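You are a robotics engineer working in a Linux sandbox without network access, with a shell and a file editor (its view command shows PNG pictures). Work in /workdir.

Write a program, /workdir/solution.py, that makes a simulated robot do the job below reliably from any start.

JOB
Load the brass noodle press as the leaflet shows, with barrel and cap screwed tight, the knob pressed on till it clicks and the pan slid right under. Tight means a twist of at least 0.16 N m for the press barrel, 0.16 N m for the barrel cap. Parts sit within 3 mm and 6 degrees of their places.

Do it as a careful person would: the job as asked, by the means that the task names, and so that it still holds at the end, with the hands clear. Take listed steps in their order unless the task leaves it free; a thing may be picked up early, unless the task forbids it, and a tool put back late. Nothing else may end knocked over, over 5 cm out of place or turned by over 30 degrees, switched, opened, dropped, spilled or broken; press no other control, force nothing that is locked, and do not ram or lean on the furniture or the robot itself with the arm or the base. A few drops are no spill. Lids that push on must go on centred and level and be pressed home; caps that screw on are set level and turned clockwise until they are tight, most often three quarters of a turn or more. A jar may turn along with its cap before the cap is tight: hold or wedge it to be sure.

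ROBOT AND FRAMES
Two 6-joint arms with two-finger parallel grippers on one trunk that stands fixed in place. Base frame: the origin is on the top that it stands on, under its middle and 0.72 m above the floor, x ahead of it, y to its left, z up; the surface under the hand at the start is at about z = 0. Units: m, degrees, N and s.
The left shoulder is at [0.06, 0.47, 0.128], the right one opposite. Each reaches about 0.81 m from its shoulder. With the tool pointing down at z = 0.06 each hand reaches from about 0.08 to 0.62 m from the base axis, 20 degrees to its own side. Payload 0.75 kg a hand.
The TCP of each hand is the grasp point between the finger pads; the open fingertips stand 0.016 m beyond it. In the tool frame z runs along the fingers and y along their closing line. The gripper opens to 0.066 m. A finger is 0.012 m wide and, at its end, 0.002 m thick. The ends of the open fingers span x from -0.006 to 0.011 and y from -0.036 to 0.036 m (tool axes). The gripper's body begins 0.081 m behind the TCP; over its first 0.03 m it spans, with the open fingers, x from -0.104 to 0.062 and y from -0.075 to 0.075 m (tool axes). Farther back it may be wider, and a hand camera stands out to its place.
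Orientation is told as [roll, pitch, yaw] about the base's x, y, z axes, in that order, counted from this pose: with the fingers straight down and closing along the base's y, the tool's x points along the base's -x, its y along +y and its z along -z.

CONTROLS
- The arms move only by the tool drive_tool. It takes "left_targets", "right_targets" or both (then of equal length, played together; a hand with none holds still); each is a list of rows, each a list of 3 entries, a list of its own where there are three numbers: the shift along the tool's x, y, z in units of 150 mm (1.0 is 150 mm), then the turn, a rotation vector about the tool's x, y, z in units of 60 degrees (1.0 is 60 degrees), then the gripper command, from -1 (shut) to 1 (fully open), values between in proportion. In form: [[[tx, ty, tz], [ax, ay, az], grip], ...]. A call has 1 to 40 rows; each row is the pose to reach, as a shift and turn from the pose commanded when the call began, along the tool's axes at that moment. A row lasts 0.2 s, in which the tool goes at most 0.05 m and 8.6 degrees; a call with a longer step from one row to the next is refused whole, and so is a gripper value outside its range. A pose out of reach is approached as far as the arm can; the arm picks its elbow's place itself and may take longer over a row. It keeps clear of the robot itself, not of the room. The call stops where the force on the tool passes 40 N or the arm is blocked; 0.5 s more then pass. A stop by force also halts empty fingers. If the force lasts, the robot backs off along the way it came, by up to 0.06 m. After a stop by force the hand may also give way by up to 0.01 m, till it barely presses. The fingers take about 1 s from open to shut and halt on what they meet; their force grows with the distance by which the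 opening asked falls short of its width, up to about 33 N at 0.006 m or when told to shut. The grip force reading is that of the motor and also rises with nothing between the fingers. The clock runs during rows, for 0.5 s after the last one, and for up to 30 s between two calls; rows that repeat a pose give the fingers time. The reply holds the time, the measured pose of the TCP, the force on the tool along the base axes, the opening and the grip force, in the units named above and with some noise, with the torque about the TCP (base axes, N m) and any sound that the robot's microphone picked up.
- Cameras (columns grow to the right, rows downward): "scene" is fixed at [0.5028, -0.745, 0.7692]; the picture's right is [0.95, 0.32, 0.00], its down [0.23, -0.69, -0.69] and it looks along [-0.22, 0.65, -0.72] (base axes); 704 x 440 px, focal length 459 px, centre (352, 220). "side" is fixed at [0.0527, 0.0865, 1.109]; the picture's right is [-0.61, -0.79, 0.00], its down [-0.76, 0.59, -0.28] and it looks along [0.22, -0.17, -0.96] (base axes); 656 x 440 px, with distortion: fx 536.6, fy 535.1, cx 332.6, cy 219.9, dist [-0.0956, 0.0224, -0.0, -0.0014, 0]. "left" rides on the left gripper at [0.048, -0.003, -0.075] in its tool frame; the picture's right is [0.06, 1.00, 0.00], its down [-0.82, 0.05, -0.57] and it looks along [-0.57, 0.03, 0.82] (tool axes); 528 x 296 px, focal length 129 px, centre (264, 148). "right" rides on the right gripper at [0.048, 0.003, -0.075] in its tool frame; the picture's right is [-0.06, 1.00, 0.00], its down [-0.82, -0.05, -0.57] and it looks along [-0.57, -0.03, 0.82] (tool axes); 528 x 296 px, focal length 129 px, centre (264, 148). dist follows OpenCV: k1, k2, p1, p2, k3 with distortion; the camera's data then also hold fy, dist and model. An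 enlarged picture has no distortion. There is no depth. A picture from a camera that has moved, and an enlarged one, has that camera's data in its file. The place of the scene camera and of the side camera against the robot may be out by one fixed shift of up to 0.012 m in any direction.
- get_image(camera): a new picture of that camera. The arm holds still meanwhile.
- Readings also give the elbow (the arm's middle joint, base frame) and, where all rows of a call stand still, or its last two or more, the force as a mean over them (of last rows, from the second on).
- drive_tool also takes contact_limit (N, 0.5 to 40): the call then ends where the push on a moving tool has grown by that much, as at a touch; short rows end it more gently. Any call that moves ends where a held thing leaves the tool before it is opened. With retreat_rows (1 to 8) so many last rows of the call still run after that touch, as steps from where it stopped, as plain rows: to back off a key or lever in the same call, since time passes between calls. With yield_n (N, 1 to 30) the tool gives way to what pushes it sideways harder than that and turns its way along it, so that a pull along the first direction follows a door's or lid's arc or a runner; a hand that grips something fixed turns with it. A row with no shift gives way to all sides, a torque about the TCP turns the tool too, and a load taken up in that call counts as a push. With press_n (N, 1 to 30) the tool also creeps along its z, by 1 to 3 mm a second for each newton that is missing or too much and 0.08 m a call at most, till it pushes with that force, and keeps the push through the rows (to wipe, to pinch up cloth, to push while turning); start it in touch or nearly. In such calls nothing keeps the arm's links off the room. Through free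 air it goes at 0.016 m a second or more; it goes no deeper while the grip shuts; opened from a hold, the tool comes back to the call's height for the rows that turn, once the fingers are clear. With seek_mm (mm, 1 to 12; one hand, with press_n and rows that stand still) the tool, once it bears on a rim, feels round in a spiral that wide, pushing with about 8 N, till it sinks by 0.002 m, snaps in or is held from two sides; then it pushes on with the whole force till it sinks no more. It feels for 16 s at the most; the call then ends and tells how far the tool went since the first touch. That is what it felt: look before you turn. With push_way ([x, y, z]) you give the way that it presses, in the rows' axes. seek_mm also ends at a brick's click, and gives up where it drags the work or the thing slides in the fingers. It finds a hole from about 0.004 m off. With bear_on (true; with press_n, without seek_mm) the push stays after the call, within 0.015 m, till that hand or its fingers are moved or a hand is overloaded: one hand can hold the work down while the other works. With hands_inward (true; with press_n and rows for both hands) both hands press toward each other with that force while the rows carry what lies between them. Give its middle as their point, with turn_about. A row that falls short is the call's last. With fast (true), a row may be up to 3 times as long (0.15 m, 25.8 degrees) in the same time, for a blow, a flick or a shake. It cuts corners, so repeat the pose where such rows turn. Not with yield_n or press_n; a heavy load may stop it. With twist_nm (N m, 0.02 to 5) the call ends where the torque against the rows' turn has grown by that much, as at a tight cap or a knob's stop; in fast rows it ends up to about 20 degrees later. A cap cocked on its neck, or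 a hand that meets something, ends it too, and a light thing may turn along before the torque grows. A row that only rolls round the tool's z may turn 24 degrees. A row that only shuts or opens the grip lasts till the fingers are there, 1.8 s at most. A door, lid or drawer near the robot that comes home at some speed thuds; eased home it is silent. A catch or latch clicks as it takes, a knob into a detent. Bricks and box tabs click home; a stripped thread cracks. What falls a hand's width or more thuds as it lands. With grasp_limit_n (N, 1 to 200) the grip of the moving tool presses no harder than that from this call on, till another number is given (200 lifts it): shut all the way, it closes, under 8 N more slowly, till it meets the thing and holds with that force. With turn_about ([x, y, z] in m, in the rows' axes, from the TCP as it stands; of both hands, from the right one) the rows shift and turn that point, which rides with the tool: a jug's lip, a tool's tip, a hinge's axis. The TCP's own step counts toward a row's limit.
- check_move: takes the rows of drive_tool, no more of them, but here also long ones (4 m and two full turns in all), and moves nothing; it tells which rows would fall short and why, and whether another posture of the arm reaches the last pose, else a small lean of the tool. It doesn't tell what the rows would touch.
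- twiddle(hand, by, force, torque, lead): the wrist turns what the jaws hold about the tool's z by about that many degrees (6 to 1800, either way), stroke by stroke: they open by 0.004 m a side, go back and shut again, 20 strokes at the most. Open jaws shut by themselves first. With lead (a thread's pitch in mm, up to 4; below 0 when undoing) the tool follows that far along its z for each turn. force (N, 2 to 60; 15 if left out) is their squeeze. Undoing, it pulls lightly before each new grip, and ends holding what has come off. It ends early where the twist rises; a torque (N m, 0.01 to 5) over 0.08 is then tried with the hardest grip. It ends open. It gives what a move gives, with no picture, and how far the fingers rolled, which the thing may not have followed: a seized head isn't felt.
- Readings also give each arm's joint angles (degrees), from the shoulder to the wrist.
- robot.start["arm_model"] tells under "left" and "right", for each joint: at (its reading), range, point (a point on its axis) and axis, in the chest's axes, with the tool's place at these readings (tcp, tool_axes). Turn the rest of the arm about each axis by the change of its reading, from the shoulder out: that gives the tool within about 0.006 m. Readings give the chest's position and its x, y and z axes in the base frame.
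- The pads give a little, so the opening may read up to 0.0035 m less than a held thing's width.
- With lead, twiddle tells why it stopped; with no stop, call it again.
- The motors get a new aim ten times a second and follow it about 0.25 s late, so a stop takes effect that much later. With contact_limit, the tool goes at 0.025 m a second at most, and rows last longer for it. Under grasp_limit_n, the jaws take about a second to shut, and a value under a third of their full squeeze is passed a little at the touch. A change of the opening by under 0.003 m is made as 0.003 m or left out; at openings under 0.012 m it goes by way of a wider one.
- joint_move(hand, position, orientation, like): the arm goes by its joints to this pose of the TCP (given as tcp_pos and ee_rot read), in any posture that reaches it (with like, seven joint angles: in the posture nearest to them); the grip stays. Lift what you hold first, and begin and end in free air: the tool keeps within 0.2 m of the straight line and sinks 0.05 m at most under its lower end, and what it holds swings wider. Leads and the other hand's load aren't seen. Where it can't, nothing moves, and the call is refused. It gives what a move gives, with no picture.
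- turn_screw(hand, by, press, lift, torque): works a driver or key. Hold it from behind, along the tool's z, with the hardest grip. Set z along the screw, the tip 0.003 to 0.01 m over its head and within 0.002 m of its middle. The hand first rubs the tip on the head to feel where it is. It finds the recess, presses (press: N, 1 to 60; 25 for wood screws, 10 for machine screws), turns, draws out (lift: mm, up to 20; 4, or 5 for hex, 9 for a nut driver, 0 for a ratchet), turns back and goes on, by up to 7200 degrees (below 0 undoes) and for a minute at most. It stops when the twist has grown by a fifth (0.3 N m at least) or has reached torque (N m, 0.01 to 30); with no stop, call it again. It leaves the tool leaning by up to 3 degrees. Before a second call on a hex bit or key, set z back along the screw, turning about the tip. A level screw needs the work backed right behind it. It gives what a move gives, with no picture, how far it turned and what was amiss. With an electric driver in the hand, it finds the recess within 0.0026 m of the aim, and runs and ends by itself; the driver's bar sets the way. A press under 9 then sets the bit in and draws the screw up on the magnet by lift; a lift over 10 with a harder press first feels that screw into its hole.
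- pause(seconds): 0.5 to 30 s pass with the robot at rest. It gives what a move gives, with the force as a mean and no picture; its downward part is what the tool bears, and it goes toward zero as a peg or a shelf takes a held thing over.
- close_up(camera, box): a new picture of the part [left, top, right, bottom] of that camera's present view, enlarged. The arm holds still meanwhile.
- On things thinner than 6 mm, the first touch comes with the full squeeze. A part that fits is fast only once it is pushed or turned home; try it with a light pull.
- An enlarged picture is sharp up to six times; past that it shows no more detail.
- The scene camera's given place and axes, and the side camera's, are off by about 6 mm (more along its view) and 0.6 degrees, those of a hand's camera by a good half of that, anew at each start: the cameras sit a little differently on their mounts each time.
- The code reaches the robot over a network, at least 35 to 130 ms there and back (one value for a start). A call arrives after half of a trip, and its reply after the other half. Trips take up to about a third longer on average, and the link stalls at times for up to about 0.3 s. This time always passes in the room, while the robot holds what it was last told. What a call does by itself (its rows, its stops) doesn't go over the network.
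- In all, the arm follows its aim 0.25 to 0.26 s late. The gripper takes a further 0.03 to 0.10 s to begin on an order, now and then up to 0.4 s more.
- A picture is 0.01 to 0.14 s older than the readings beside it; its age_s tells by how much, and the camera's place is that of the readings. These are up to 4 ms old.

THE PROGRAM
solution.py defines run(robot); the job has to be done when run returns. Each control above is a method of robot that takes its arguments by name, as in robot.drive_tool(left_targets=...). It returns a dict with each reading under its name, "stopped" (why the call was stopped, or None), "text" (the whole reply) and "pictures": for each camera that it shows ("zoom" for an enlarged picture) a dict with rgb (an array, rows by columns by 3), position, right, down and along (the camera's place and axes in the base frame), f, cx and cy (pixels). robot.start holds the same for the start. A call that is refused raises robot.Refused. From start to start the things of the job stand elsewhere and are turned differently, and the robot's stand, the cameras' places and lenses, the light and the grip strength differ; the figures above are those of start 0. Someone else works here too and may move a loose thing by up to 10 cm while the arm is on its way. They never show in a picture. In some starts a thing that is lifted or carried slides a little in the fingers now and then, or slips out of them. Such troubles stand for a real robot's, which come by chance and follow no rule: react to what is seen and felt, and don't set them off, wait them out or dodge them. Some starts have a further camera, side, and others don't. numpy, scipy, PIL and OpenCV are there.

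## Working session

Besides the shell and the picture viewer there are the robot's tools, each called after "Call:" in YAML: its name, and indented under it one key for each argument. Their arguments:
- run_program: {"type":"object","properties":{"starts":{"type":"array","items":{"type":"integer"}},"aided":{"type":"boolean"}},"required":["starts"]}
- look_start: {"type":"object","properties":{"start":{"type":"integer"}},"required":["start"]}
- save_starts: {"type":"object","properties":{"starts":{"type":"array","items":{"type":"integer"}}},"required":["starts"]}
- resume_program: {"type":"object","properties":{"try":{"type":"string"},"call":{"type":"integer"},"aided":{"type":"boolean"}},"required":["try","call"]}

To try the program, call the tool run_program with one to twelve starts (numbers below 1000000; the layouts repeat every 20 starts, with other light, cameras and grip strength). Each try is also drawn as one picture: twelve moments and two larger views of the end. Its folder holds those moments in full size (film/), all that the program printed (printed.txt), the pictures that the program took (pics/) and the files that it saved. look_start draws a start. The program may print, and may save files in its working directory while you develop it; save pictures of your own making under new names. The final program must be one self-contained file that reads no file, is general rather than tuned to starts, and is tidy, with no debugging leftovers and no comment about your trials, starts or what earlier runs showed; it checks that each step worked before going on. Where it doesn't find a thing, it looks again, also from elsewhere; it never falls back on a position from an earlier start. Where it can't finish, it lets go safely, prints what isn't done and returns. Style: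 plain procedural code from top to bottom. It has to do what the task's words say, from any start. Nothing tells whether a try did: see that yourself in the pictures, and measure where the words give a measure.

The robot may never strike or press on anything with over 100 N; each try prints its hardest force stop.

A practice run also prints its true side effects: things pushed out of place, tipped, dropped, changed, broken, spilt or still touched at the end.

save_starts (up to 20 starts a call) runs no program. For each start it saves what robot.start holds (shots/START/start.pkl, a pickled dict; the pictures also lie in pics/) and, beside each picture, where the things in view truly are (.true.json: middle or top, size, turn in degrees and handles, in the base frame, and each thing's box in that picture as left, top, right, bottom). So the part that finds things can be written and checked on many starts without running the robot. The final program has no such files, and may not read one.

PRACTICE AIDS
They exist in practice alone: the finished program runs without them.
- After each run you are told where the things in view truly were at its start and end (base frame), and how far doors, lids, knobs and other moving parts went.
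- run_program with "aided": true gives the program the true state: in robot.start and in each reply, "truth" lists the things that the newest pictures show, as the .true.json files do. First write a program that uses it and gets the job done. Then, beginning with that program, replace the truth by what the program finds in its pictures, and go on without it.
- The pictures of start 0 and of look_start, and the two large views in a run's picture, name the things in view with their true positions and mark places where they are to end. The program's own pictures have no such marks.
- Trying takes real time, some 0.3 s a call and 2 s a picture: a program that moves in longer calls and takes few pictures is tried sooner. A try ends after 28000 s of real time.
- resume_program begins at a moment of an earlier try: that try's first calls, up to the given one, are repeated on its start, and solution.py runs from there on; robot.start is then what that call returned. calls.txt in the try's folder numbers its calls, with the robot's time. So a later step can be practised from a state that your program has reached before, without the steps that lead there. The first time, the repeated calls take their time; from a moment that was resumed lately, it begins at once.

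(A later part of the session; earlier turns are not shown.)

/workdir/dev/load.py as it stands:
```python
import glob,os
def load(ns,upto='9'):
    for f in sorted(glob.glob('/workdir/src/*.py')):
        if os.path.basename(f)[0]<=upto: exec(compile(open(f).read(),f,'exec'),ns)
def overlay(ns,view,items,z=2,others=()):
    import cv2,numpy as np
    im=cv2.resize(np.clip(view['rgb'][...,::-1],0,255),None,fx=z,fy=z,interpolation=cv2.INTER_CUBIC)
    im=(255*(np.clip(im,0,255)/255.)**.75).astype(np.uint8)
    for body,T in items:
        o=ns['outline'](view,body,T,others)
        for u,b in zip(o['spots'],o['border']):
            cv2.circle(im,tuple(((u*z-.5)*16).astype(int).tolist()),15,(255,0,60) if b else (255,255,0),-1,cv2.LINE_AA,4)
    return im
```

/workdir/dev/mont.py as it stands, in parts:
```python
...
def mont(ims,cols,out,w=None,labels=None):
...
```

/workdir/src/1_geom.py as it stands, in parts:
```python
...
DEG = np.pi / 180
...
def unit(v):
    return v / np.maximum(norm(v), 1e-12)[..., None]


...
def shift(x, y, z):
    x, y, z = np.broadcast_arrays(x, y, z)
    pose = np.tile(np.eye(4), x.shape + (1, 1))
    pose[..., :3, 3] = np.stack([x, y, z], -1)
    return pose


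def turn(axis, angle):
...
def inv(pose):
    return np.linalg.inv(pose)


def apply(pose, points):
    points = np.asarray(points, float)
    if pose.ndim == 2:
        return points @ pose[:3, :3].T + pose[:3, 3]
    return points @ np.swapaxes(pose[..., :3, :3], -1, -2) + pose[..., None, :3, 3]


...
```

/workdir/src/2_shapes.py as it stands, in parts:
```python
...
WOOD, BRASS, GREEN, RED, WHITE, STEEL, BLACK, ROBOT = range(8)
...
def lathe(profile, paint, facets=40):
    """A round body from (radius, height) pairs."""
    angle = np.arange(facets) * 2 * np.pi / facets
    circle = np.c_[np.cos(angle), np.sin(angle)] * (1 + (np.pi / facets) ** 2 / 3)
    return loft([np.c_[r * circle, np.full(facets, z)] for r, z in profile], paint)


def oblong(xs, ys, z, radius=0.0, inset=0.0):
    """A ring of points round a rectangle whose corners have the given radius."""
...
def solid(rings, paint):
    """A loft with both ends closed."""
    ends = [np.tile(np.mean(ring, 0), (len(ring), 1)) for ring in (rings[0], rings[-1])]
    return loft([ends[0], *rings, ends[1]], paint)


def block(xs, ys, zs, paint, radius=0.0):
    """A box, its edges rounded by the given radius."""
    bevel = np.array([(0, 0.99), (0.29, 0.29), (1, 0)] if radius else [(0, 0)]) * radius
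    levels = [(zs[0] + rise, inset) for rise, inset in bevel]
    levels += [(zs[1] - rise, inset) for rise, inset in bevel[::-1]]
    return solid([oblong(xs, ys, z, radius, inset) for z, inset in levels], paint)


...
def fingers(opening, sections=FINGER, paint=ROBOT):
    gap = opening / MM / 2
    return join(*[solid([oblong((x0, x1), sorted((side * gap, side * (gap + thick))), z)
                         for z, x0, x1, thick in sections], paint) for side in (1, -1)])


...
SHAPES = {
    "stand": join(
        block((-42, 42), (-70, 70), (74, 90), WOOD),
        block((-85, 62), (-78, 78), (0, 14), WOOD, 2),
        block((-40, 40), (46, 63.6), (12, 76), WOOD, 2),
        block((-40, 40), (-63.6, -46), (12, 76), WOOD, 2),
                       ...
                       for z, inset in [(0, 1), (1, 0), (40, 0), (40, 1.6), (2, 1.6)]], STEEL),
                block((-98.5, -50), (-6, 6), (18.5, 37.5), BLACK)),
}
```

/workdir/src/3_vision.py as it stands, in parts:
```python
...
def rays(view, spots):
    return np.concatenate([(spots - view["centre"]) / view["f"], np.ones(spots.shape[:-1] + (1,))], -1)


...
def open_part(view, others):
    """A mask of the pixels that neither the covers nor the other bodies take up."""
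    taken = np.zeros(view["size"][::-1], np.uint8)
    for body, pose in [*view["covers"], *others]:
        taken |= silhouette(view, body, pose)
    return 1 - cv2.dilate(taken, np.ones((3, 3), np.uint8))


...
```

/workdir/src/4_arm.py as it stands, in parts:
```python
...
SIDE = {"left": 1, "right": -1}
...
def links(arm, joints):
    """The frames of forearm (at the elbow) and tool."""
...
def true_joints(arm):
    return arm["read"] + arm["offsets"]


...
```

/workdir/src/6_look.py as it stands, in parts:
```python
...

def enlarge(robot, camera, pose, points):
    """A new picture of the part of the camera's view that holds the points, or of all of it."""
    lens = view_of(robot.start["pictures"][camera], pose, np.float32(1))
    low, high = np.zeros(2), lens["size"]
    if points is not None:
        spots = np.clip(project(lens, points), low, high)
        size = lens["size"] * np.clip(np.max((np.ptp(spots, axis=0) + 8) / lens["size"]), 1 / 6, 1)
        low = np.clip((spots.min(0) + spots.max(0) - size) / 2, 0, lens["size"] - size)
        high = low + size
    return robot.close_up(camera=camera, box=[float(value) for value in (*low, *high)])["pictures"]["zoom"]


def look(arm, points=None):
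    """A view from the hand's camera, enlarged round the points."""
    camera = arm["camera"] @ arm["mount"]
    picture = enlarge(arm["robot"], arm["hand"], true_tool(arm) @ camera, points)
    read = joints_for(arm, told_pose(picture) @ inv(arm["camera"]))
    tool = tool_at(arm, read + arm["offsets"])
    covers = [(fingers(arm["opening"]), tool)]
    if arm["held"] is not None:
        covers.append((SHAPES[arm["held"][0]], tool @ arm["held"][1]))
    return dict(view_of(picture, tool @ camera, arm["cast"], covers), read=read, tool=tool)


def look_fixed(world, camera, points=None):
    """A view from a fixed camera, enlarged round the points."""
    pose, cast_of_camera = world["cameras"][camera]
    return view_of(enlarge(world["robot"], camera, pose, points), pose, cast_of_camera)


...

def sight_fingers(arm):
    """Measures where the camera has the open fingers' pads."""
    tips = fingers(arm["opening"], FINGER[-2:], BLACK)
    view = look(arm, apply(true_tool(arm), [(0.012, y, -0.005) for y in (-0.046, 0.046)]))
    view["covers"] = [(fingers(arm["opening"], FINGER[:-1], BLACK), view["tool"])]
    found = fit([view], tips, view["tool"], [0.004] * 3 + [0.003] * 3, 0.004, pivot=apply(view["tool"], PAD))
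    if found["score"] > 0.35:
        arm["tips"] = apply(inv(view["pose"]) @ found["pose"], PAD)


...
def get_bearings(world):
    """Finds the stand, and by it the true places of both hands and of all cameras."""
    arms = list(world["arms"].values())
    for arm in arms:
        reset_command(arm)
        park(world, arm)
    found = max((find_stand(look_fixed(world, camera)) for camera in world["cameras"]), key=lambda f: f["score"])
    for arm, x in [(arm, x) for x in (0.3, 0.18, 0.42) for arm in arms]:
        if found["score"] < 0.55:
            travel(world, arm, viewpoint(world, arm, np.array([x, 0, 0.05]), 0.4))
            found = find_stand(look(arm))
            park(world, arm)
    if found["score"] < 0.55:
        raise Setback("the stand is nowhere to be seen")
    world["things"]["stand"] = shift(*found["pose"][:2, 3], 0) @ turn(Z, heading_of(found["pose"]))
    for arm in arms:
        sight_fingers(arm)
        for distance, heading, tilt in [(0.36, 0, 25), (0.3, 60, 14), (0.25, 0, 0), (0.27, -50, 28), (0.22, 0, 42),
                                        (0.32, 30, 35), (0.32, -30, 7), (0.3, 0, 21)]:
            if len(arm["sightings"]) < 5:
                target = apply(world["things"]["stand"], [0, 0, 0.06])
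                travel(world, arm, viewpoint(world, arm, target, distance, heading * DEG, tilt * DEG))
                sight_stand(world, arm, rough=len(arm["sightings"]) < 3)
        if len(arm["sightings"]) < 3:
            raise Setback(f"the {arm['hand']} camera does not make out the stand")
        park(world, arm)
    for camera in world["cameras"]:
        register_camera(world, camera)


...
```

Call:
run_program:
  starts: [31,32,33,34,35,36,37,38,39]
  aided: true

```text
start 31: the program ran to its end; ended at 58 s after 54 calls; force stops 0; side effects: none; picture: runs/012_start31/film.png
truly, at the start (base frame, m): die cup middle [0.263, 0.108, 0.009], turned 34.0 degrees; pandan dough middle [0.413, 0.262, 0.023], turned 166.0 degrees; piston middle [0.349, -0.257, 0.044], turned 146.0 degrees; catch pan middle [0.321, -0.377, 0.02], turned -96.0 degrees; press barrel middle [0.465, -0.008, 0.026], turned 35.0 degrees; barrel cap middle [0.219, -0.166, 0.009], turned 133.0 degrees; push knob middle [0.07, -0.186, 0.016], turned 109.0 degrees; colander middle [0.62, 0.39, 0.063], turned -82.0 degrees; flat dough saucer middle [0.24, 0.25, 0.003], turned -90.0 degrees; leaflet middle [0.633, -0.035, 0.133], turned -90.0 degrees
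truly, at the end (base frame, m): die cup middle [0.263, 0.108, 0.009], turned 34.0 degrees; pandan dough middle [0.413, 0.262, 0.023], turned 166.0 degrees; piston middle [0.349, -0.257, 0.044], turned 146.0 degrees; catch pan middle [0.321, -0.377, 0.02], turned -96.0 degrees; press barrel middle [0.465, -0.008, 0.026], turned 35.0 degrees; barrel cap middle [0.219, -0.166, 0.009], turned 133.0 degrees; push knob middle [0.07, -0.186, 0.016], turned 109.0 degrees; flat dough saucer middle [0.24, 0.25, 0.003], turned -90.0 degrees

start 32: the program ran to its end; ended at 64 s after 54 calls; force stops 0; side effects: none; picture: runs/012_start32/film.png
truly, at the start (base frame, m): die cup middle [0.171, 0.182, 0.009], turned -61.0 degrees; pandan dough middle [0.213, 0.033, 0.023], turned 149.0 degrees; piston middle [0.336, -0.156, 0.044], turned -87.0 degrees; catch pan middle [0.363, -0.374, 0.02], turned 67.0 degrees; press barrel middle [0.309, 0.151, 0.026], turned 71.0 degrees; barrel cap middle [0.246, -0.145, 0.009], turned 123.0 degrees; push knob middle [0.165, -0.229, 0.016], turned 149.0 degrees; leaflet middle [0.618, 0.04, 0.133], turned -85.0 degrees; flat dough saucer middle [0.24, 0.3, 0.003], turned -90.0 degrees
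truly, at the end (base frame, m): die cup middle [0.171, 0.182, 0.009], turned -61.0 degrees; pandan dough middle [0.213, 0.033, 0.023], turned 149.0 degrees; piston middle [0.336, -0.156, 0.044], turned -87.0 degrees; catch pan middle [0.363, -0.374, 0.02], turned 67.0 degrees; press barrel middle [0.309, 0.151, 0.026], turned 71.0 degrees; barrel cap middle [0.246, -0.145, 0.009], turned 123.0 degrees; push knob middle [0.165, -0.229, 0.016], turned 149.0 degrees; flat dough saucer middle [0.24, 0.3, 0.003], turned -90.0 degrees

start 33: the program ran to its end; ended at 65 s after 54 calls; force stops 0; side effects: none; picture: runs/012_start33/film.png
truly, at the start (base frame, m): die cup middle [0.226, 0.021, 0.009], turned -134.0 degrees; pandan dough middle [0.185, 0.101, 0.023], turned 113.0 degrees; piston middle [0.487, 0.059, 0.044], turned -10.0 degrees; catch pan middle [0.518, -0.329, 0.02], turned -4.0 degrees; press barrel middle [0.416, 0.193, 0.026], turned 0.0 degrees; barrel cap middle [0.24, -0.081, 0.009], turned -173.0 degrees; push knob middle [0.272, -0.176, 0.016], turned -76.0 degrees; flat dough saucer middle [0.29, 0.25, 0.003], turned -90.0 degrees; leaflet middle [0.684, -0.037, 0.133], turned -89.0 degrees
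truly, at the end (base frame, m): die cup middle [0.226, 0.021, 0.009], turned -134.0 degrees; pandan dough middle [0.185, 0.101, 0.023], turned 113.0 degrees; piston middle [0.487, 0.059, 0.044], turned -10.0 degrees; catch pan middle [0.518, -0.329, 0.02], turned -4.0 degrees; press barrel middle [0.416, 0.193, 0.026], turned 0.0 degrees; barrel cap middle [0.24, -0.081, 0.009], turned -173.0 degrees; push knob middle [0.272, -0.176, 0.016], turned -76.0 degrees; flat dough saucer middle [0.29, 0.25, 0.003], turned -90.0 degrees

start 34: the program ran to its end; ended at 62 s after 54 calls; force stops 0; side effects: none; picture: runs/012_start34/film.png
truly, at the start (base frame, m): die cup middle [0.274, 0.017, 0.009], turned 178.0 degrees; pandan dough middle [0.465, 0.083, 0.023], turned 20.0 degrees; piston middle [0.204, -0.125, 0.044], turned -91.0 degrees; catch pan middle [0.36, -0.297, 0.02], turned 25.0 degrees; press barrel middle [0.252, 0.11, 0.026], turned -99.0 degrees; barrel cap middle [0.208, -0.012, 0.009], turned 0.0 degrees; push knob middle [0.122, -0.194, 0.016], turned 68.0 degrees; flat dough saucer middle [0.29, 0.25, 0.003], turned -90.0 degrees; leaflet middle [0.658, -0.015, 0.133], turned -99.0 degrees
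truly, at the end (base frame, m): die cup middle [0.274, 0.017, 0.009], turned 178.0 degrees; pandan dough middle [0.465, 0.083, 0.023], turned 20.0 degrees; piston middle [0.204, -0.125, 0.044], turned -91.0 degrees; catch pan middle [0.36, -0.297, 0.02], turned 25.0 degrees; press barrel middle [0.252, 0.11, 0.026], turned -99.0 degrees; barrel cap middle [0.208, -0.012, 0.009], turned 0.0 degrees; push knob middle [0.122, -0.194, 0.016], turned 68.0 degrees; flat dough saucer middle [0.29, 0.25, 0.003], turned -90.0 degrees

start 35: the program ran to its end; ended at 64 s after 54 calls; force stops 0; side effects: none; picture: runs/012_start35/film.png
truly, at the start (base frame, m): die cup middle [0.174, -0.209, 0.009], turned 70.0 degrees; pandan dough middle [0.465, 0.039, 0.023], turned 88.0 degrees; piston middle [0.239, -0.025, 0.044], turned -68.0 degrees; catch pan middle [0.454, -0.352, 0.02], turned -6.0 degrees; press barrel middle [0.368, 0.134, 0.026], turned 117.0 degrees; barrel cap middle [0.368, -0.193, 0.009], turned -115.0 degrees; push knob middle [0.052, -0.241, 0.016], turned 31.0 degrees; flat dough saucer middle [0.29, 0.25, 0.003], turned -90.0 degrees; leaflet middle [0.606, -0.03, 0.133], turned -91.0 degrees
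truly, at the end (base frame, m): die cup middle [0.174, -0.209, 0.009], turned 70.0 degrees; pandan dough middle [0.465, 0.039, 0.023], turned 88.0 degrees; piston middle [0.239, -0.025, 0.044], turned -68.0 degrees; catch pan middle [0.454, -0.352, 0.02], turned -6.0 degrees; press barrel middle [0.368, 0.134, 0.026], turned 117.0 degrees; barrel cap middle [0.368, -0.193, 0.009], turned -115.0 degrees; push knob middle [0.052, -0.241, 0.016], turned 31.0 degrees; flat dough saucer middle [0.29, 0.25, 0.003], turned -90.0 degrees

start 36: the program ran to its end; ended at 62 s after 54 calls; force stops 0; side effects: none; picture: runs/012_start36/film.png
truly, at the start (base frame, m): die cup middle [0.395, 0.425, 0.009], turned 52.0 degrees; pandan dough middle [0.361, 0.249, 0.023], turned -111.0 degrees; piston middle [0.461, -0.173, 0.044], turned -147.0 degrees; catch pan middle [0.333, -0.15, 0.02], turned 18.0 degrees; press barrel middle [0.471, 0.264, 0.026], turned -97.0 degrees; barrel cap middle [0.186, -0.022, 0.009], turned -159.0 degrees; push knob middle [0.217, -0.208, 0.016], turned -115.0 degrees; flat dough saucer middle [0.24, 0.4, 0.003], turned -90.0 degrees; leaflet middle [0.628, 0.129, 0.133], turned -92.0 degrees; colander middle [0.62, 0.54, 0.063], turned -82.0 degrees
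truly, at the end (base frame, m): die cup middle [0.395, 0.425, 0.009], turned 52.0 degrees; pandan dough middle [0.361, 0.249, 0.023], turned -111.0 degrees; piston middle [0.461, -0.173, 0.044], turned -147.0 degrees; catch pan middle [0.333, -0.15, 0.02], turned 18.0 degrees; press barrel middle [0.471, 0.264, 0.026], turned -97.0 degrees; barrel cap middle [0.186, -0.022, 0.009], turned -159.0 degrees; push knob middle [0.217, -0.208, 0.016], turned -115.0 degrees; flat dough saucer middle [0.24, 0.4, 0.003], turned -90.0 degrees

start 37: the program ran to its end; ended at 61 s after 54 calls; force stops 0; side effects: none; picture: runs/012_start37/film.png
truly, at the start (base frame, m): die cup middle [0.223, -0.024, 0.009], turned 110.0 degrees; pandan dough middle [0.298, 0.063, 0.023], turned -41.0 degrees; piston middle [0.356, -0.229, 0.044], turned -149.0 degrees; catch pan middle [0.405, -0.398, 0.02], turned 19.0 degrees; press barrel middle [0.51, 0.113, 0.026], turned 38.0 degrees; barrel cap middle [0.235, -0.167, 0.009], turned -109.0 degrees; push knob middle [0.147, -0.158, 0.016], turned -67.0 degrees; flat dough saucer middle [0.29, 0.25, 0.003], turned -90.0 degrees; leaflet middle [0.672, -0.086, 0.133], turned -89.0 degrees
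truly, at the end (base frame, m): die cup middle [0.223, -0.024, 0.009], turned 110.0 degrees; pandan dough middle [0.298, 0.063, 0.023], turned -41.0 degrees; piston middle [0.356, -0.229, 0.044], turned -149.0 degrees; catch pan middle [0.405, -0.398, 0.02], turned 19.0 degrees; press barrel middle [0.51, 0.113, 0.026], turned 38.0 degrees; barrel cap middle [0.235, -0.167, 0.009], turned -109.0 degrees; push knob middle [0.147, -0.158, 0.016], turned -67.0 degrees; flat dough saucer middle [0.29, 0.25, 0.003], turned -90.0 degrees

start 38: the program ran to its end; ended at 64 s after 54 calls; force stops 0; side effects: none; picture: runs/012_start38/film.png
truly, at the start (base frame, m): die cup middle [0.171, 0.103, 0.009], turned 44.0 degrees; pandan dough middle [0.079, 0.155, 0.023], turned 1.0 degrees; piston middle [0.187, -0.037, 0.044], turned 39.0 degrees; catch pan middle [0.424, -0.401, 0.02], turned -76.0 degrees; press barrel middle [0.42, 0.178, 0.026], turned 74.0 degrees; barrel cap middle [0.201, -0.2, 0.009], turned 164.0 degrees; push knob middle [0.297, -0.16, 0.016], turned -103.0 degrees; flat dough saucer middle [0.24, 0.3, 0.003], turned -90.0 degrees; leaflet middle [0.612, 0.0, 0.133], turned -92.0 degrees
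truly, at the end (base frame, m): die cup middle [0.171, 0.103, 0.009], turned 44.0 degrees; pandan dough middle [0.079, 0.155, 0.023], turned 1.0 degrees; piston middle [0.187, -0.037, 0.044], turned 39.0 degrees; catch pan middle [0.424, -0.401, 0.02], turned -76.0 degrees; press barrel middle [0.42, 0.178, 0.026], turned 74.0 degrees; barrel cap middle [0.201, -0.2, 0.009], turned 164.0 degrees; push knob middle [0.297, -0.16, 0.016], turned -103.0 degrees; flat dough saucer middle [0.24, 0.3, 0.003], turned -90.0 degrees

start 39: the program ran to its end; ended at 67 s after 54 calls; force stops 0; side effects: none; picture: runs/012_start39/film.png
truly, at the start (base frame, m): die cup middle [0.423, 0.276, 0.009], turned 58.0 degrees; pandan dough middle [0.267, 0.191, 0.023], turned 31.0 degrees; piston middle [0.382, -0.132, 0.044], turned 103.0 degrees; catch pan middle [0.279, -0.416, 0.02], turned -9.0 degrees; press barrel middle [0.42, 0.07, 0.026], turned 96.0 degrees; barrel cap middle [0.171, -0.067, 0.009], turned 78.0 degrees; push knob middle [0.309, -0.223, 0.016], turned 0.0 degrees; flat dough saucer middle [0.24, 0.3, 0.003], turned -90.0 degrees; leaflet middle [0.621, 0.029, 0.133], turned -84.0 degrees
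truly, at the end (base frame, m): die cup middle [0.423, 0.276, 0.009], turned 58.0 degrees; pandan dough middle [0.267, 0.191, 0.023], turned 31.0 degrees; piston middle [0.382, -0.132, 0.044], turned 103.0 degrees; catch pan middle [0.279, -0.416, 0.02], turned -9.0 degrees; press barrel middle [0.42, 0.07, 0.026], turned 96.0 degrees; barrel cap middle [0.171, -0.067, 0.009], turned 78.0 degrees; push knob middle [0.309, -0.223, 0.016], turned 0.0 degrees; flat dough saucer middle [0.24, 0.3, 0.003], turned -90.0 degrees
```

```bash
cd /workdir; for d in runs/01[012]_start*; do echo $d $(grep -c 'stand fit' $d/log.txt) $(ls $d/ov_* 2>/dev/null | wc -l) $(grep -v 'stand fit' $d/log.txt | head -3 | sed 's/^\[[0-9 s]*\]//' | cut -c1-130 | awk 'NR==1{print} NR>1{n=split($0,a,"]"); print a[2]"]" a[4]"]"}'); done; grep -h 'stand fit' runs/01[012]_start*/log.txt | awk '{print $5}' | sort | head -20 | tr '\n' ' '
```

```text
runs/010_start2 0
runs/011_start20 12 0 [380.67 48.91 0. ] -0.0717981742708857 [ 2.04 2.68 -1.87] [-0.14 0.56 0.02] [2.26 1.38 3.54] [0.08 0.4 0.2 ]
runs/011_start21 12 1 [181.9 -51.29 0. ] -0.028788422698465068 [-1.55 -0.86 -0.84] [-0.7 1.03 0.08] [ 1.15 -0.71 2.51] [0.42 0.64 0.3 ]
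runs/011_start23 12 0 [328.41 97.1 0. ] -0.3015355510767186 [-0.05 2.28 -0.23] [-0.25 0.42 -0.03] [2.19 0.3 2.95] [ 0.07 0.35 -0. ]
runs/011_start24 12 0 [382.27 -44.72 0. ] 0.14193654749583517 [ -1.33 1.06 -11.11] [-0.36 0.47 -0.62] [-2.72 -0.81 7.47] [-0.05 0.4 0.25]
runs/011_start25 12 0 [330.05 -2.69 0. ] -0.26480083116001035 [1.57 2.35 2.09] [0.15 1.05 0.11] [ 0.74 2.35 -2.97] [ 0.07 -0.36 0.09]
runs/011_start26 12 0 [340.11 -2.26 0. ] -0.8262962740546275 [1.54 0.33 4.99] [-0.81 0.81 0.5 ] [ 0.52 1.82 -3.51] [0.6 0.22 0.37]
runs/011_start27 12 2 [334.87 -50.7 0. ] -0.005081244248260471 [-0.32 -1.59 -0.45] [-0.03 -0.01 -0.4 ] [-1.43 -1.17 6.84] [-0.11 0.59 0.17]
runs/011_start28 12 2 [278.2 -50.15 0. ] -0.4408921837866091 [ 0.87 3.64 -6.1 ] [-0.36 0.81 0.18] [-2.12 -0.11 -1.33] [ 0.42 0.59 -0.25]
runs/011_start29 12 1 [335.78 -47.72 0. ] 0.7384269354830042 [1.25 3.91 6.59] [ 0.03 0.61 -0.18] [-1.05 -0.49 1.68] [0.04 0.23 0.04]
runs/011_start30 12 0 [328.33 -0.22 0. ] -0.03882163090582094 [ 2.51 -0.29 -0.88] [-0.46 0.88 0.32] [-0.56 -2.04 2.45] [0.35 0.3 0.26]
runs/012_start31 12 0 [327.63 -55.32 0. ] -1.2096675894836801 [1. 1.46 1.13] [-0.62 0.51 -0.28] [-2.92 -2.37 2.04] [0.51 0.57 0.13]
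runs/012_start32 12 0 [331.35 1.34 0. ] 0.3488555676641777 [-2.77 -2.34 2.25] [ 0.45 -0.28 -0.83] [ 3.52 -0.31 4.7 ] [-0.72 0.1 0.33]
runs/012_start33 12 0 [391.12 -52.96 0. ] -0.6328566666632409 [-3.2 2.73 -2. ] [ 0.42 0.44 -0.13] [-1.34 -2.69 -5.08] [-0.08 -0.31 0.1 ]
runs/012_start34 12 0 [378.47 -47.9 0. ] 0.012717819127101373 [0.42 1.41 2.21] [-0.2 0.67 0.41] [ 1.02 -3.59 3.34] [-0.02 -0.05 0.03]
runs/012_start35 12 0 [382.39 -50.55 0. ] -0.012385546313414602 [ 1.9 -0.73 6.69] [-0.17 0.55 0.35] [-0.59 2.48 -6.89] [ 0.26 -0.18 -0.03]
runs/012_start36 12 0 [330.94 104.55 0. ] 0.7052835877918133 [-1.66 2.63 -1.43] [-0.18 0.16 0.13] [0.42 0.15 0.4 ] [-0.18 0.19 0.13]
runs/012_start37 12 1 [378.42 -51.76 0. ] -0.0059907704047518755 [ 1.92 3.54 -5.69] [ 0.54 0.32 -0.52] [-1.69 1.64 0.82] [-0.42 0.04 0. ]
runs/012_start38 12 0 [327.79 -1. 0. ] -0.6312503671439144 [-1.75 5.59 1.16] [ 0.32 0.92 -0.1 ] [-3.99 0.39 -3.47] [ 0.21 0.34 -0.21]
runs/012_start39 12 0 [333.25 2.09 0. ] 0.1885015356774427 [-1.32 3.23 4.86] [0.11 0.9 0.22] [ 1.54 -0.37 3.06] [-0.07 0.23 0.3 ]
0.56 0.59 0.65 0.67 0.68 0.69 0.70 0.70 0.71 0.71 0.71 0.72 0.72 0.73 0.73 0.73 0.73 0.73 0.74 0.74 grep: runs/010_start2/log.txt: No such file or directory
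grep: runs/010_start2/log.txt: No such file or directory
```

```bash
cd /workdir && cat > dev/data.py <<'EOF'
import sys,pickle,glob,time,json
sys.path.insert(0,'/workdir/dev')
from load import *; from mont import mont
load(globals())
np.set_printoptions(precision=2,suppress=True,linewidth=200)
NAMES={'die cup':'die cup','dough':'pandan dough','barrel':'press barrel','piston':'piston','cap':'barrel cap','knob':'push knob','pan':'catch pan','leaflet':'leaflet','colander':'colander','saucer':'flat dough saucer'}
def survey_data(s):
    d=glob.glob(f'/workdir/runs/01[012]_start{s}')[0]
    views,things,truth=pickle.load(open(d+'/views.pkl','rb'))
    for f in glob.glob(f'/workdir/shots/{s%20}/pics/*.true.json'):
        for t in json.load(open(f))['things']: truth.setdefault(t['name'],t)
    return [dict(v,rgb=v['rgb'].astype(np.float32),tag=c) for c,v in views],things,truth
STARTS=[20,21,2]+list(range(23,40))
EOF
cat > dev/t5.py <<'EOF'
from data import *
V,things,truth=survey_data(int(sys.argv[1]))
mont([overlay(globals(),v,[(SHAPES['stand'],things['stand'])]) for v in V],4,'dev/a.png',500,[v['tag'] for v in V])
EOF
python3 dev/t5.py 28
```

```text
(no output)
```

View /workdir/dev/a.png

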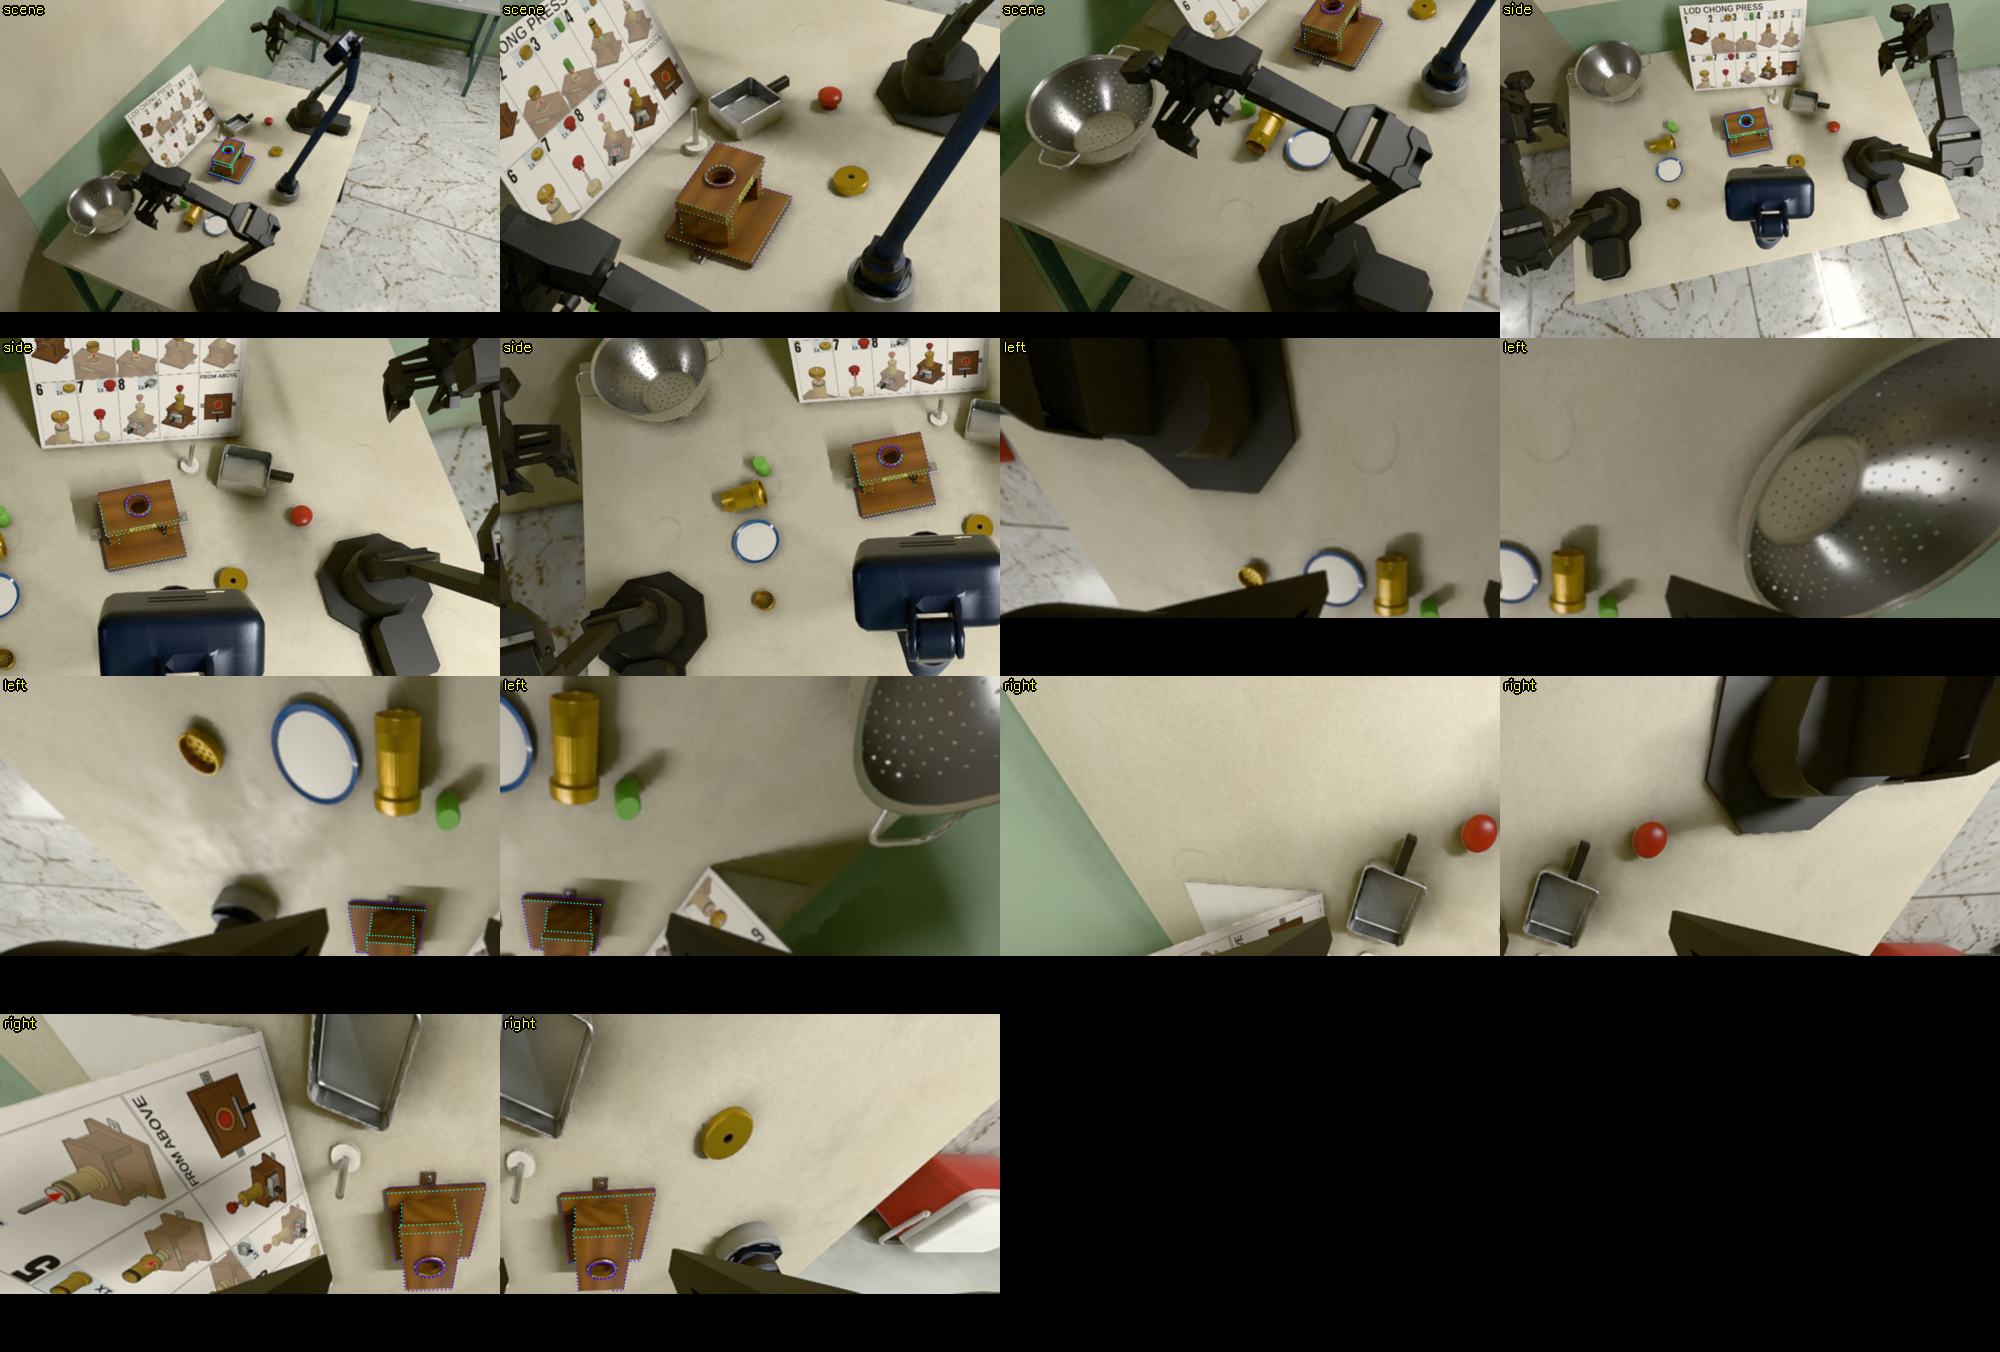

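```bash
cd /workdir && python3 - <<'EOF'
s=open('src/2_shapes.py').read()
s=s.replace('''                block((-98.5, -50), (-6, 6), (18.5, 37.5), BLACK)),
''','''                block((-98.5, -50), (-6, 6), (18.5, 37.5), BLACK)),
    "leaflet": solid([oblong((x, x + 4), (-210, 210), z) for x, z in [(0, 0), (189, 263)]], WHITE),
    "saucer": lathe([(0, 0), (40, 0), (42, 5), (41, 6), (0, 6)], WHITE),
    "colander": lathe([(0, 0), (55, 0), (50, 18), (76, 40), (98, 75), (112, 122), (118, 125), (110, 125),
                       (96, 75), (74, 42), (48, 20), (0, 20)], STEEL, 28),
''')
open('src/2_shapes.py','w').write(s)
s=open('src/6_look.py').read()
s=s.replace('''def enlarge(robot''','''def robot_covers(world, looking=None):
    """Rough bodies of the robot, but for the arm whose camera is looking."""
    covers = [(lathe([(0, 0), (48, 0), (48, 45), (30, 60), (22, 600), (0, 600)], ROBOT, 8), np.eye(4))]
    for arm in world["arms"].values():
        joints = true_joints(arm)
        forearm, tool = links(arm, joints)
        upper_arm = shift(*arm["shoulder"]) @ turn(Z, joints[0]) @ turn(Y, joints[1])
        covers.append((lathe([(0, 0), (112, 0), (112, 22), (75, 22), (70, 160), (0, 160)], ROBOT, 12),
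                       shift(*arm["shoulder"][:2], 0)))
        if arm is not looking:
            covers += [(block((-35, 35), (-45, 45), (0, 320), ROBOT), upper_arm),
                       (block((-35, 35), (-48, 48), (-70, 320), ROBOT), forearm),
                       (block((-115, 60), (-70, 70), (-190, -60), ROBOT), tool), (fingers(arm["opening"]), tool)]
    return covers


def enlarge(robot''')
s=s.replace('def look(arm, points=None):','def look(world, arm, points=None):').replace('look(arm, ','look(world, arm, ').replace('look(arm)','look(world, arm)')
s=s.replace('def sight_fingers(arm)','def sight_fingers(world, arm)').replace('sight_fingers(arm)','sight_fingers(world, arm)')
s=s.replace('covers = [(fingers(arm["opening"]), tool)]\n','covers = robot_covers(world, arm) + [(fingers(arm["opening"]), tool)]\n')
s=s.replace('pose, points), pose, cast_of_camera)','pose, points), pose, cast_of_camera, robot_covers(world))')
open('src/6_look.py','w').write(s)
EOF
cat >> dev/data.py <<'EOF'
def true_pose(name,t):
    c=np.array(t['centre']); yaw=t['yaw']*DEG; H={'die cup':.017,'dough':.045,'barrel':.08,'piston':.088,'cap':.0164,'knob':.031,'saucer':.006,'colander':.125}
    if name=='pan': return shift(c[0],c[1],c[2]-.02)@turn(Z,yaw+np.pi/2)@shift(.024,0,0)
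    if name=='leaflet': return shift(c[0],c[1],0)@turn(Z,yaw+np.pi/2)@shift(-.0965,0,0)
    return shift(*c)@turn(Z,yaw)@turn(Y,t['tilt']*DEG)@shift(0,0,-H[name]/2)
_sd=survey_data
def survey_data(s):
    V,things,truth=_sd(s)
    d=glob.glob(f'/workdir/runs/01[012]_start{s}')[0]
    w=pickle.load(open(d+'/ck_bearings.pkl','rb'))[0]; w['things']=things
    for v in V: v['covers']=v['covers']+(robot_covers(w) if v['tag'] not in SIDE else robot_covers(w,w['arms'][v['tag']]))
    return V,w,{n:true_pose(n,truth[t]) for n,t in NAMES.items() if t in truth}
EOF
cat > dev/t5.py <<'EOF'
from data import *
ims=[]
for s in map(int,sys.argv[1:]):
  V,w,truth=survey_data(s)
  for v in [V[i] for i in (0,2,3,5,7,12)]:
    im=overlay(globals(),v,[(SHAPES[n],T) for n,T in truth.items() if n in('leaflet','colander','saucer')])
    m=open_part(v,[]); cs,_=cv2.findContours(cv2.resize(1-m,None,fx=2,fy=2),cv2.RETR_LIST,cv2.CHAIN_APPROX_NONE); cv2.drawContours(im,cs,-1,(0,0,255),1)
    ims.append(im)
mont(ims,3,'dev/a.png',660)
EOF
python3 dev/t5.py 28 21
```

```text
(no output)
```

View /workdir/dev/a.png

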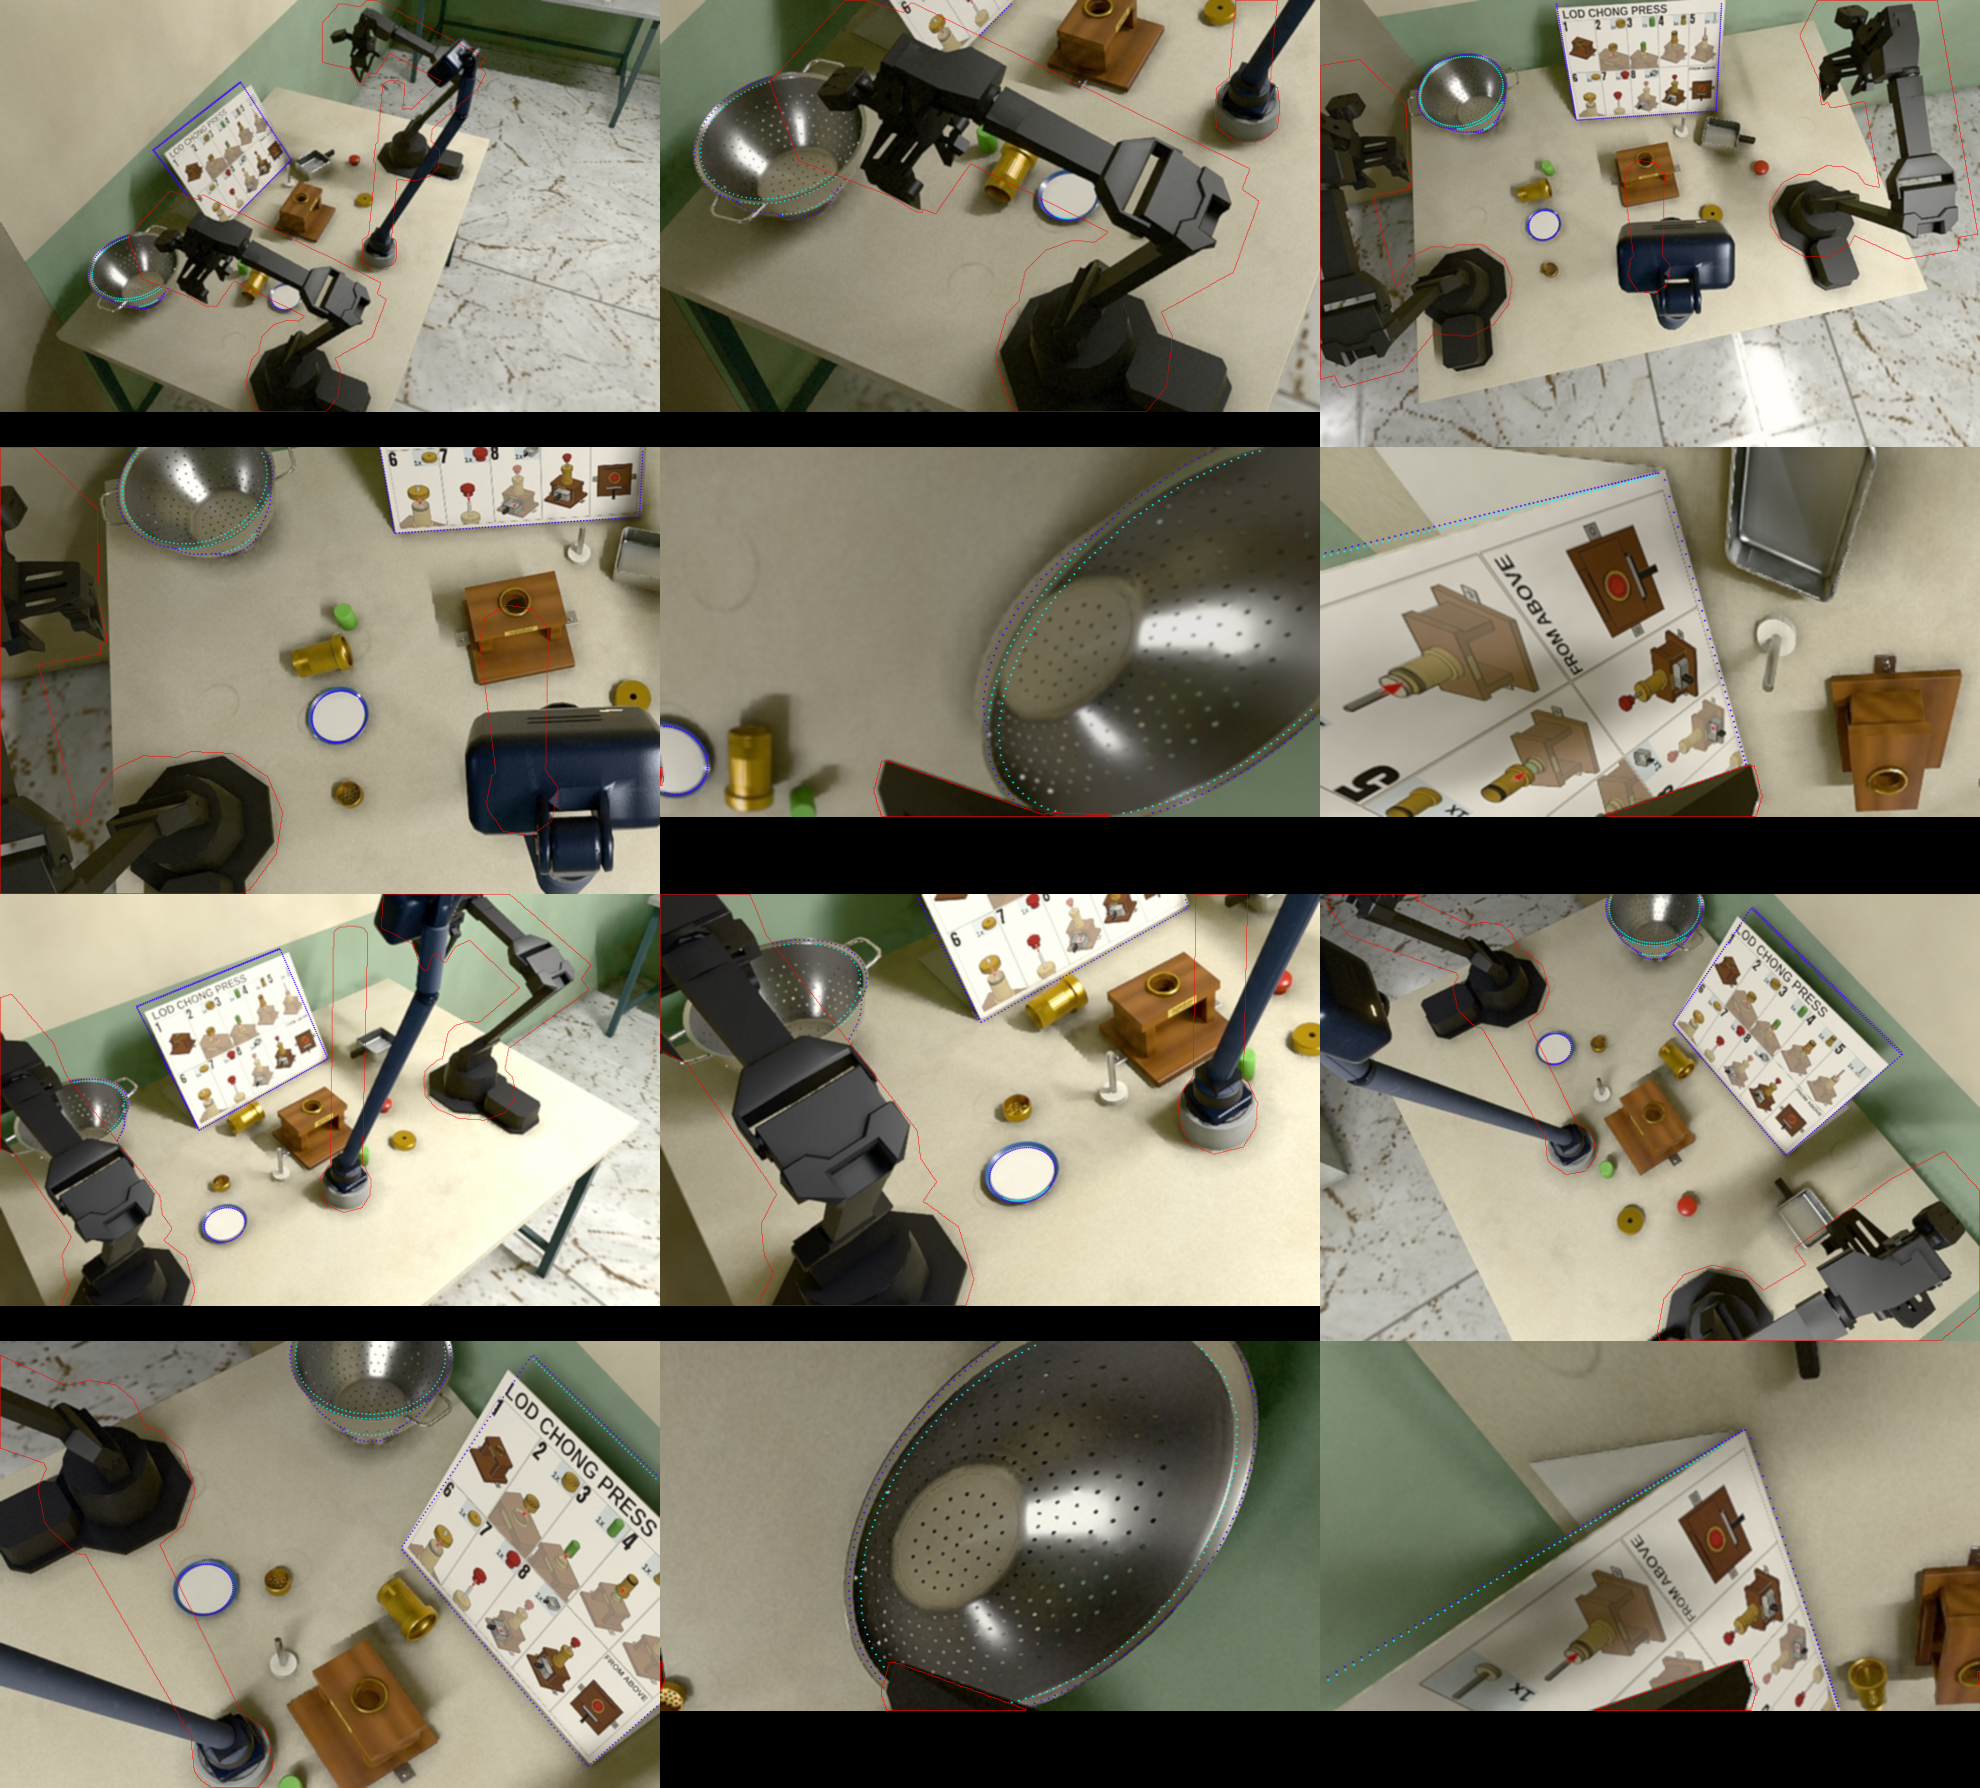

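```bash
cd /workdir && cat > dev/t6.py <<'EOF'
from data import *
def tri(*obs):
    A=np.zeros((3,3));b=np.zeros(3)
    for v,u in obs:
        d=unit(v['pose'][:3,:3]@rays(v,np.array(u,float))); P=np.eye(3)-np.outer(d,d); A+=P; b+=P@v['pose'][:3,3]
    return np.linalg.solve(A,b)
V,w,truth=survey_data(28)
print(tri((V[0],(485,59)),(V[3],(354,253))),tri((V[0],(499,96)),(V[3],(356,310))))
V,w,truth=survey_data(21)
k=704/660;k2=V[3]['size'][0]/660
print(apply(inv(truth['leaflet']),tri((V[0],(292*k,(953-894)*k)),(V[3],((1889-1320)*k2,(1066-894)*k2))))*1000)
print(apply(inv(truth['leaflet']),tri((V[0],(141*k,(1009-894)*k)),(V[3],((1741-1320)*k2,(917-894)*k2))))*1000)
EOF
python3 dev/t6.py
```

```text
[-0.12 -0.    0.71] [-0.16 -0.    0.63]
[ 146.96 -214.42  268.22]
[162.12 208.25 265.21]
```

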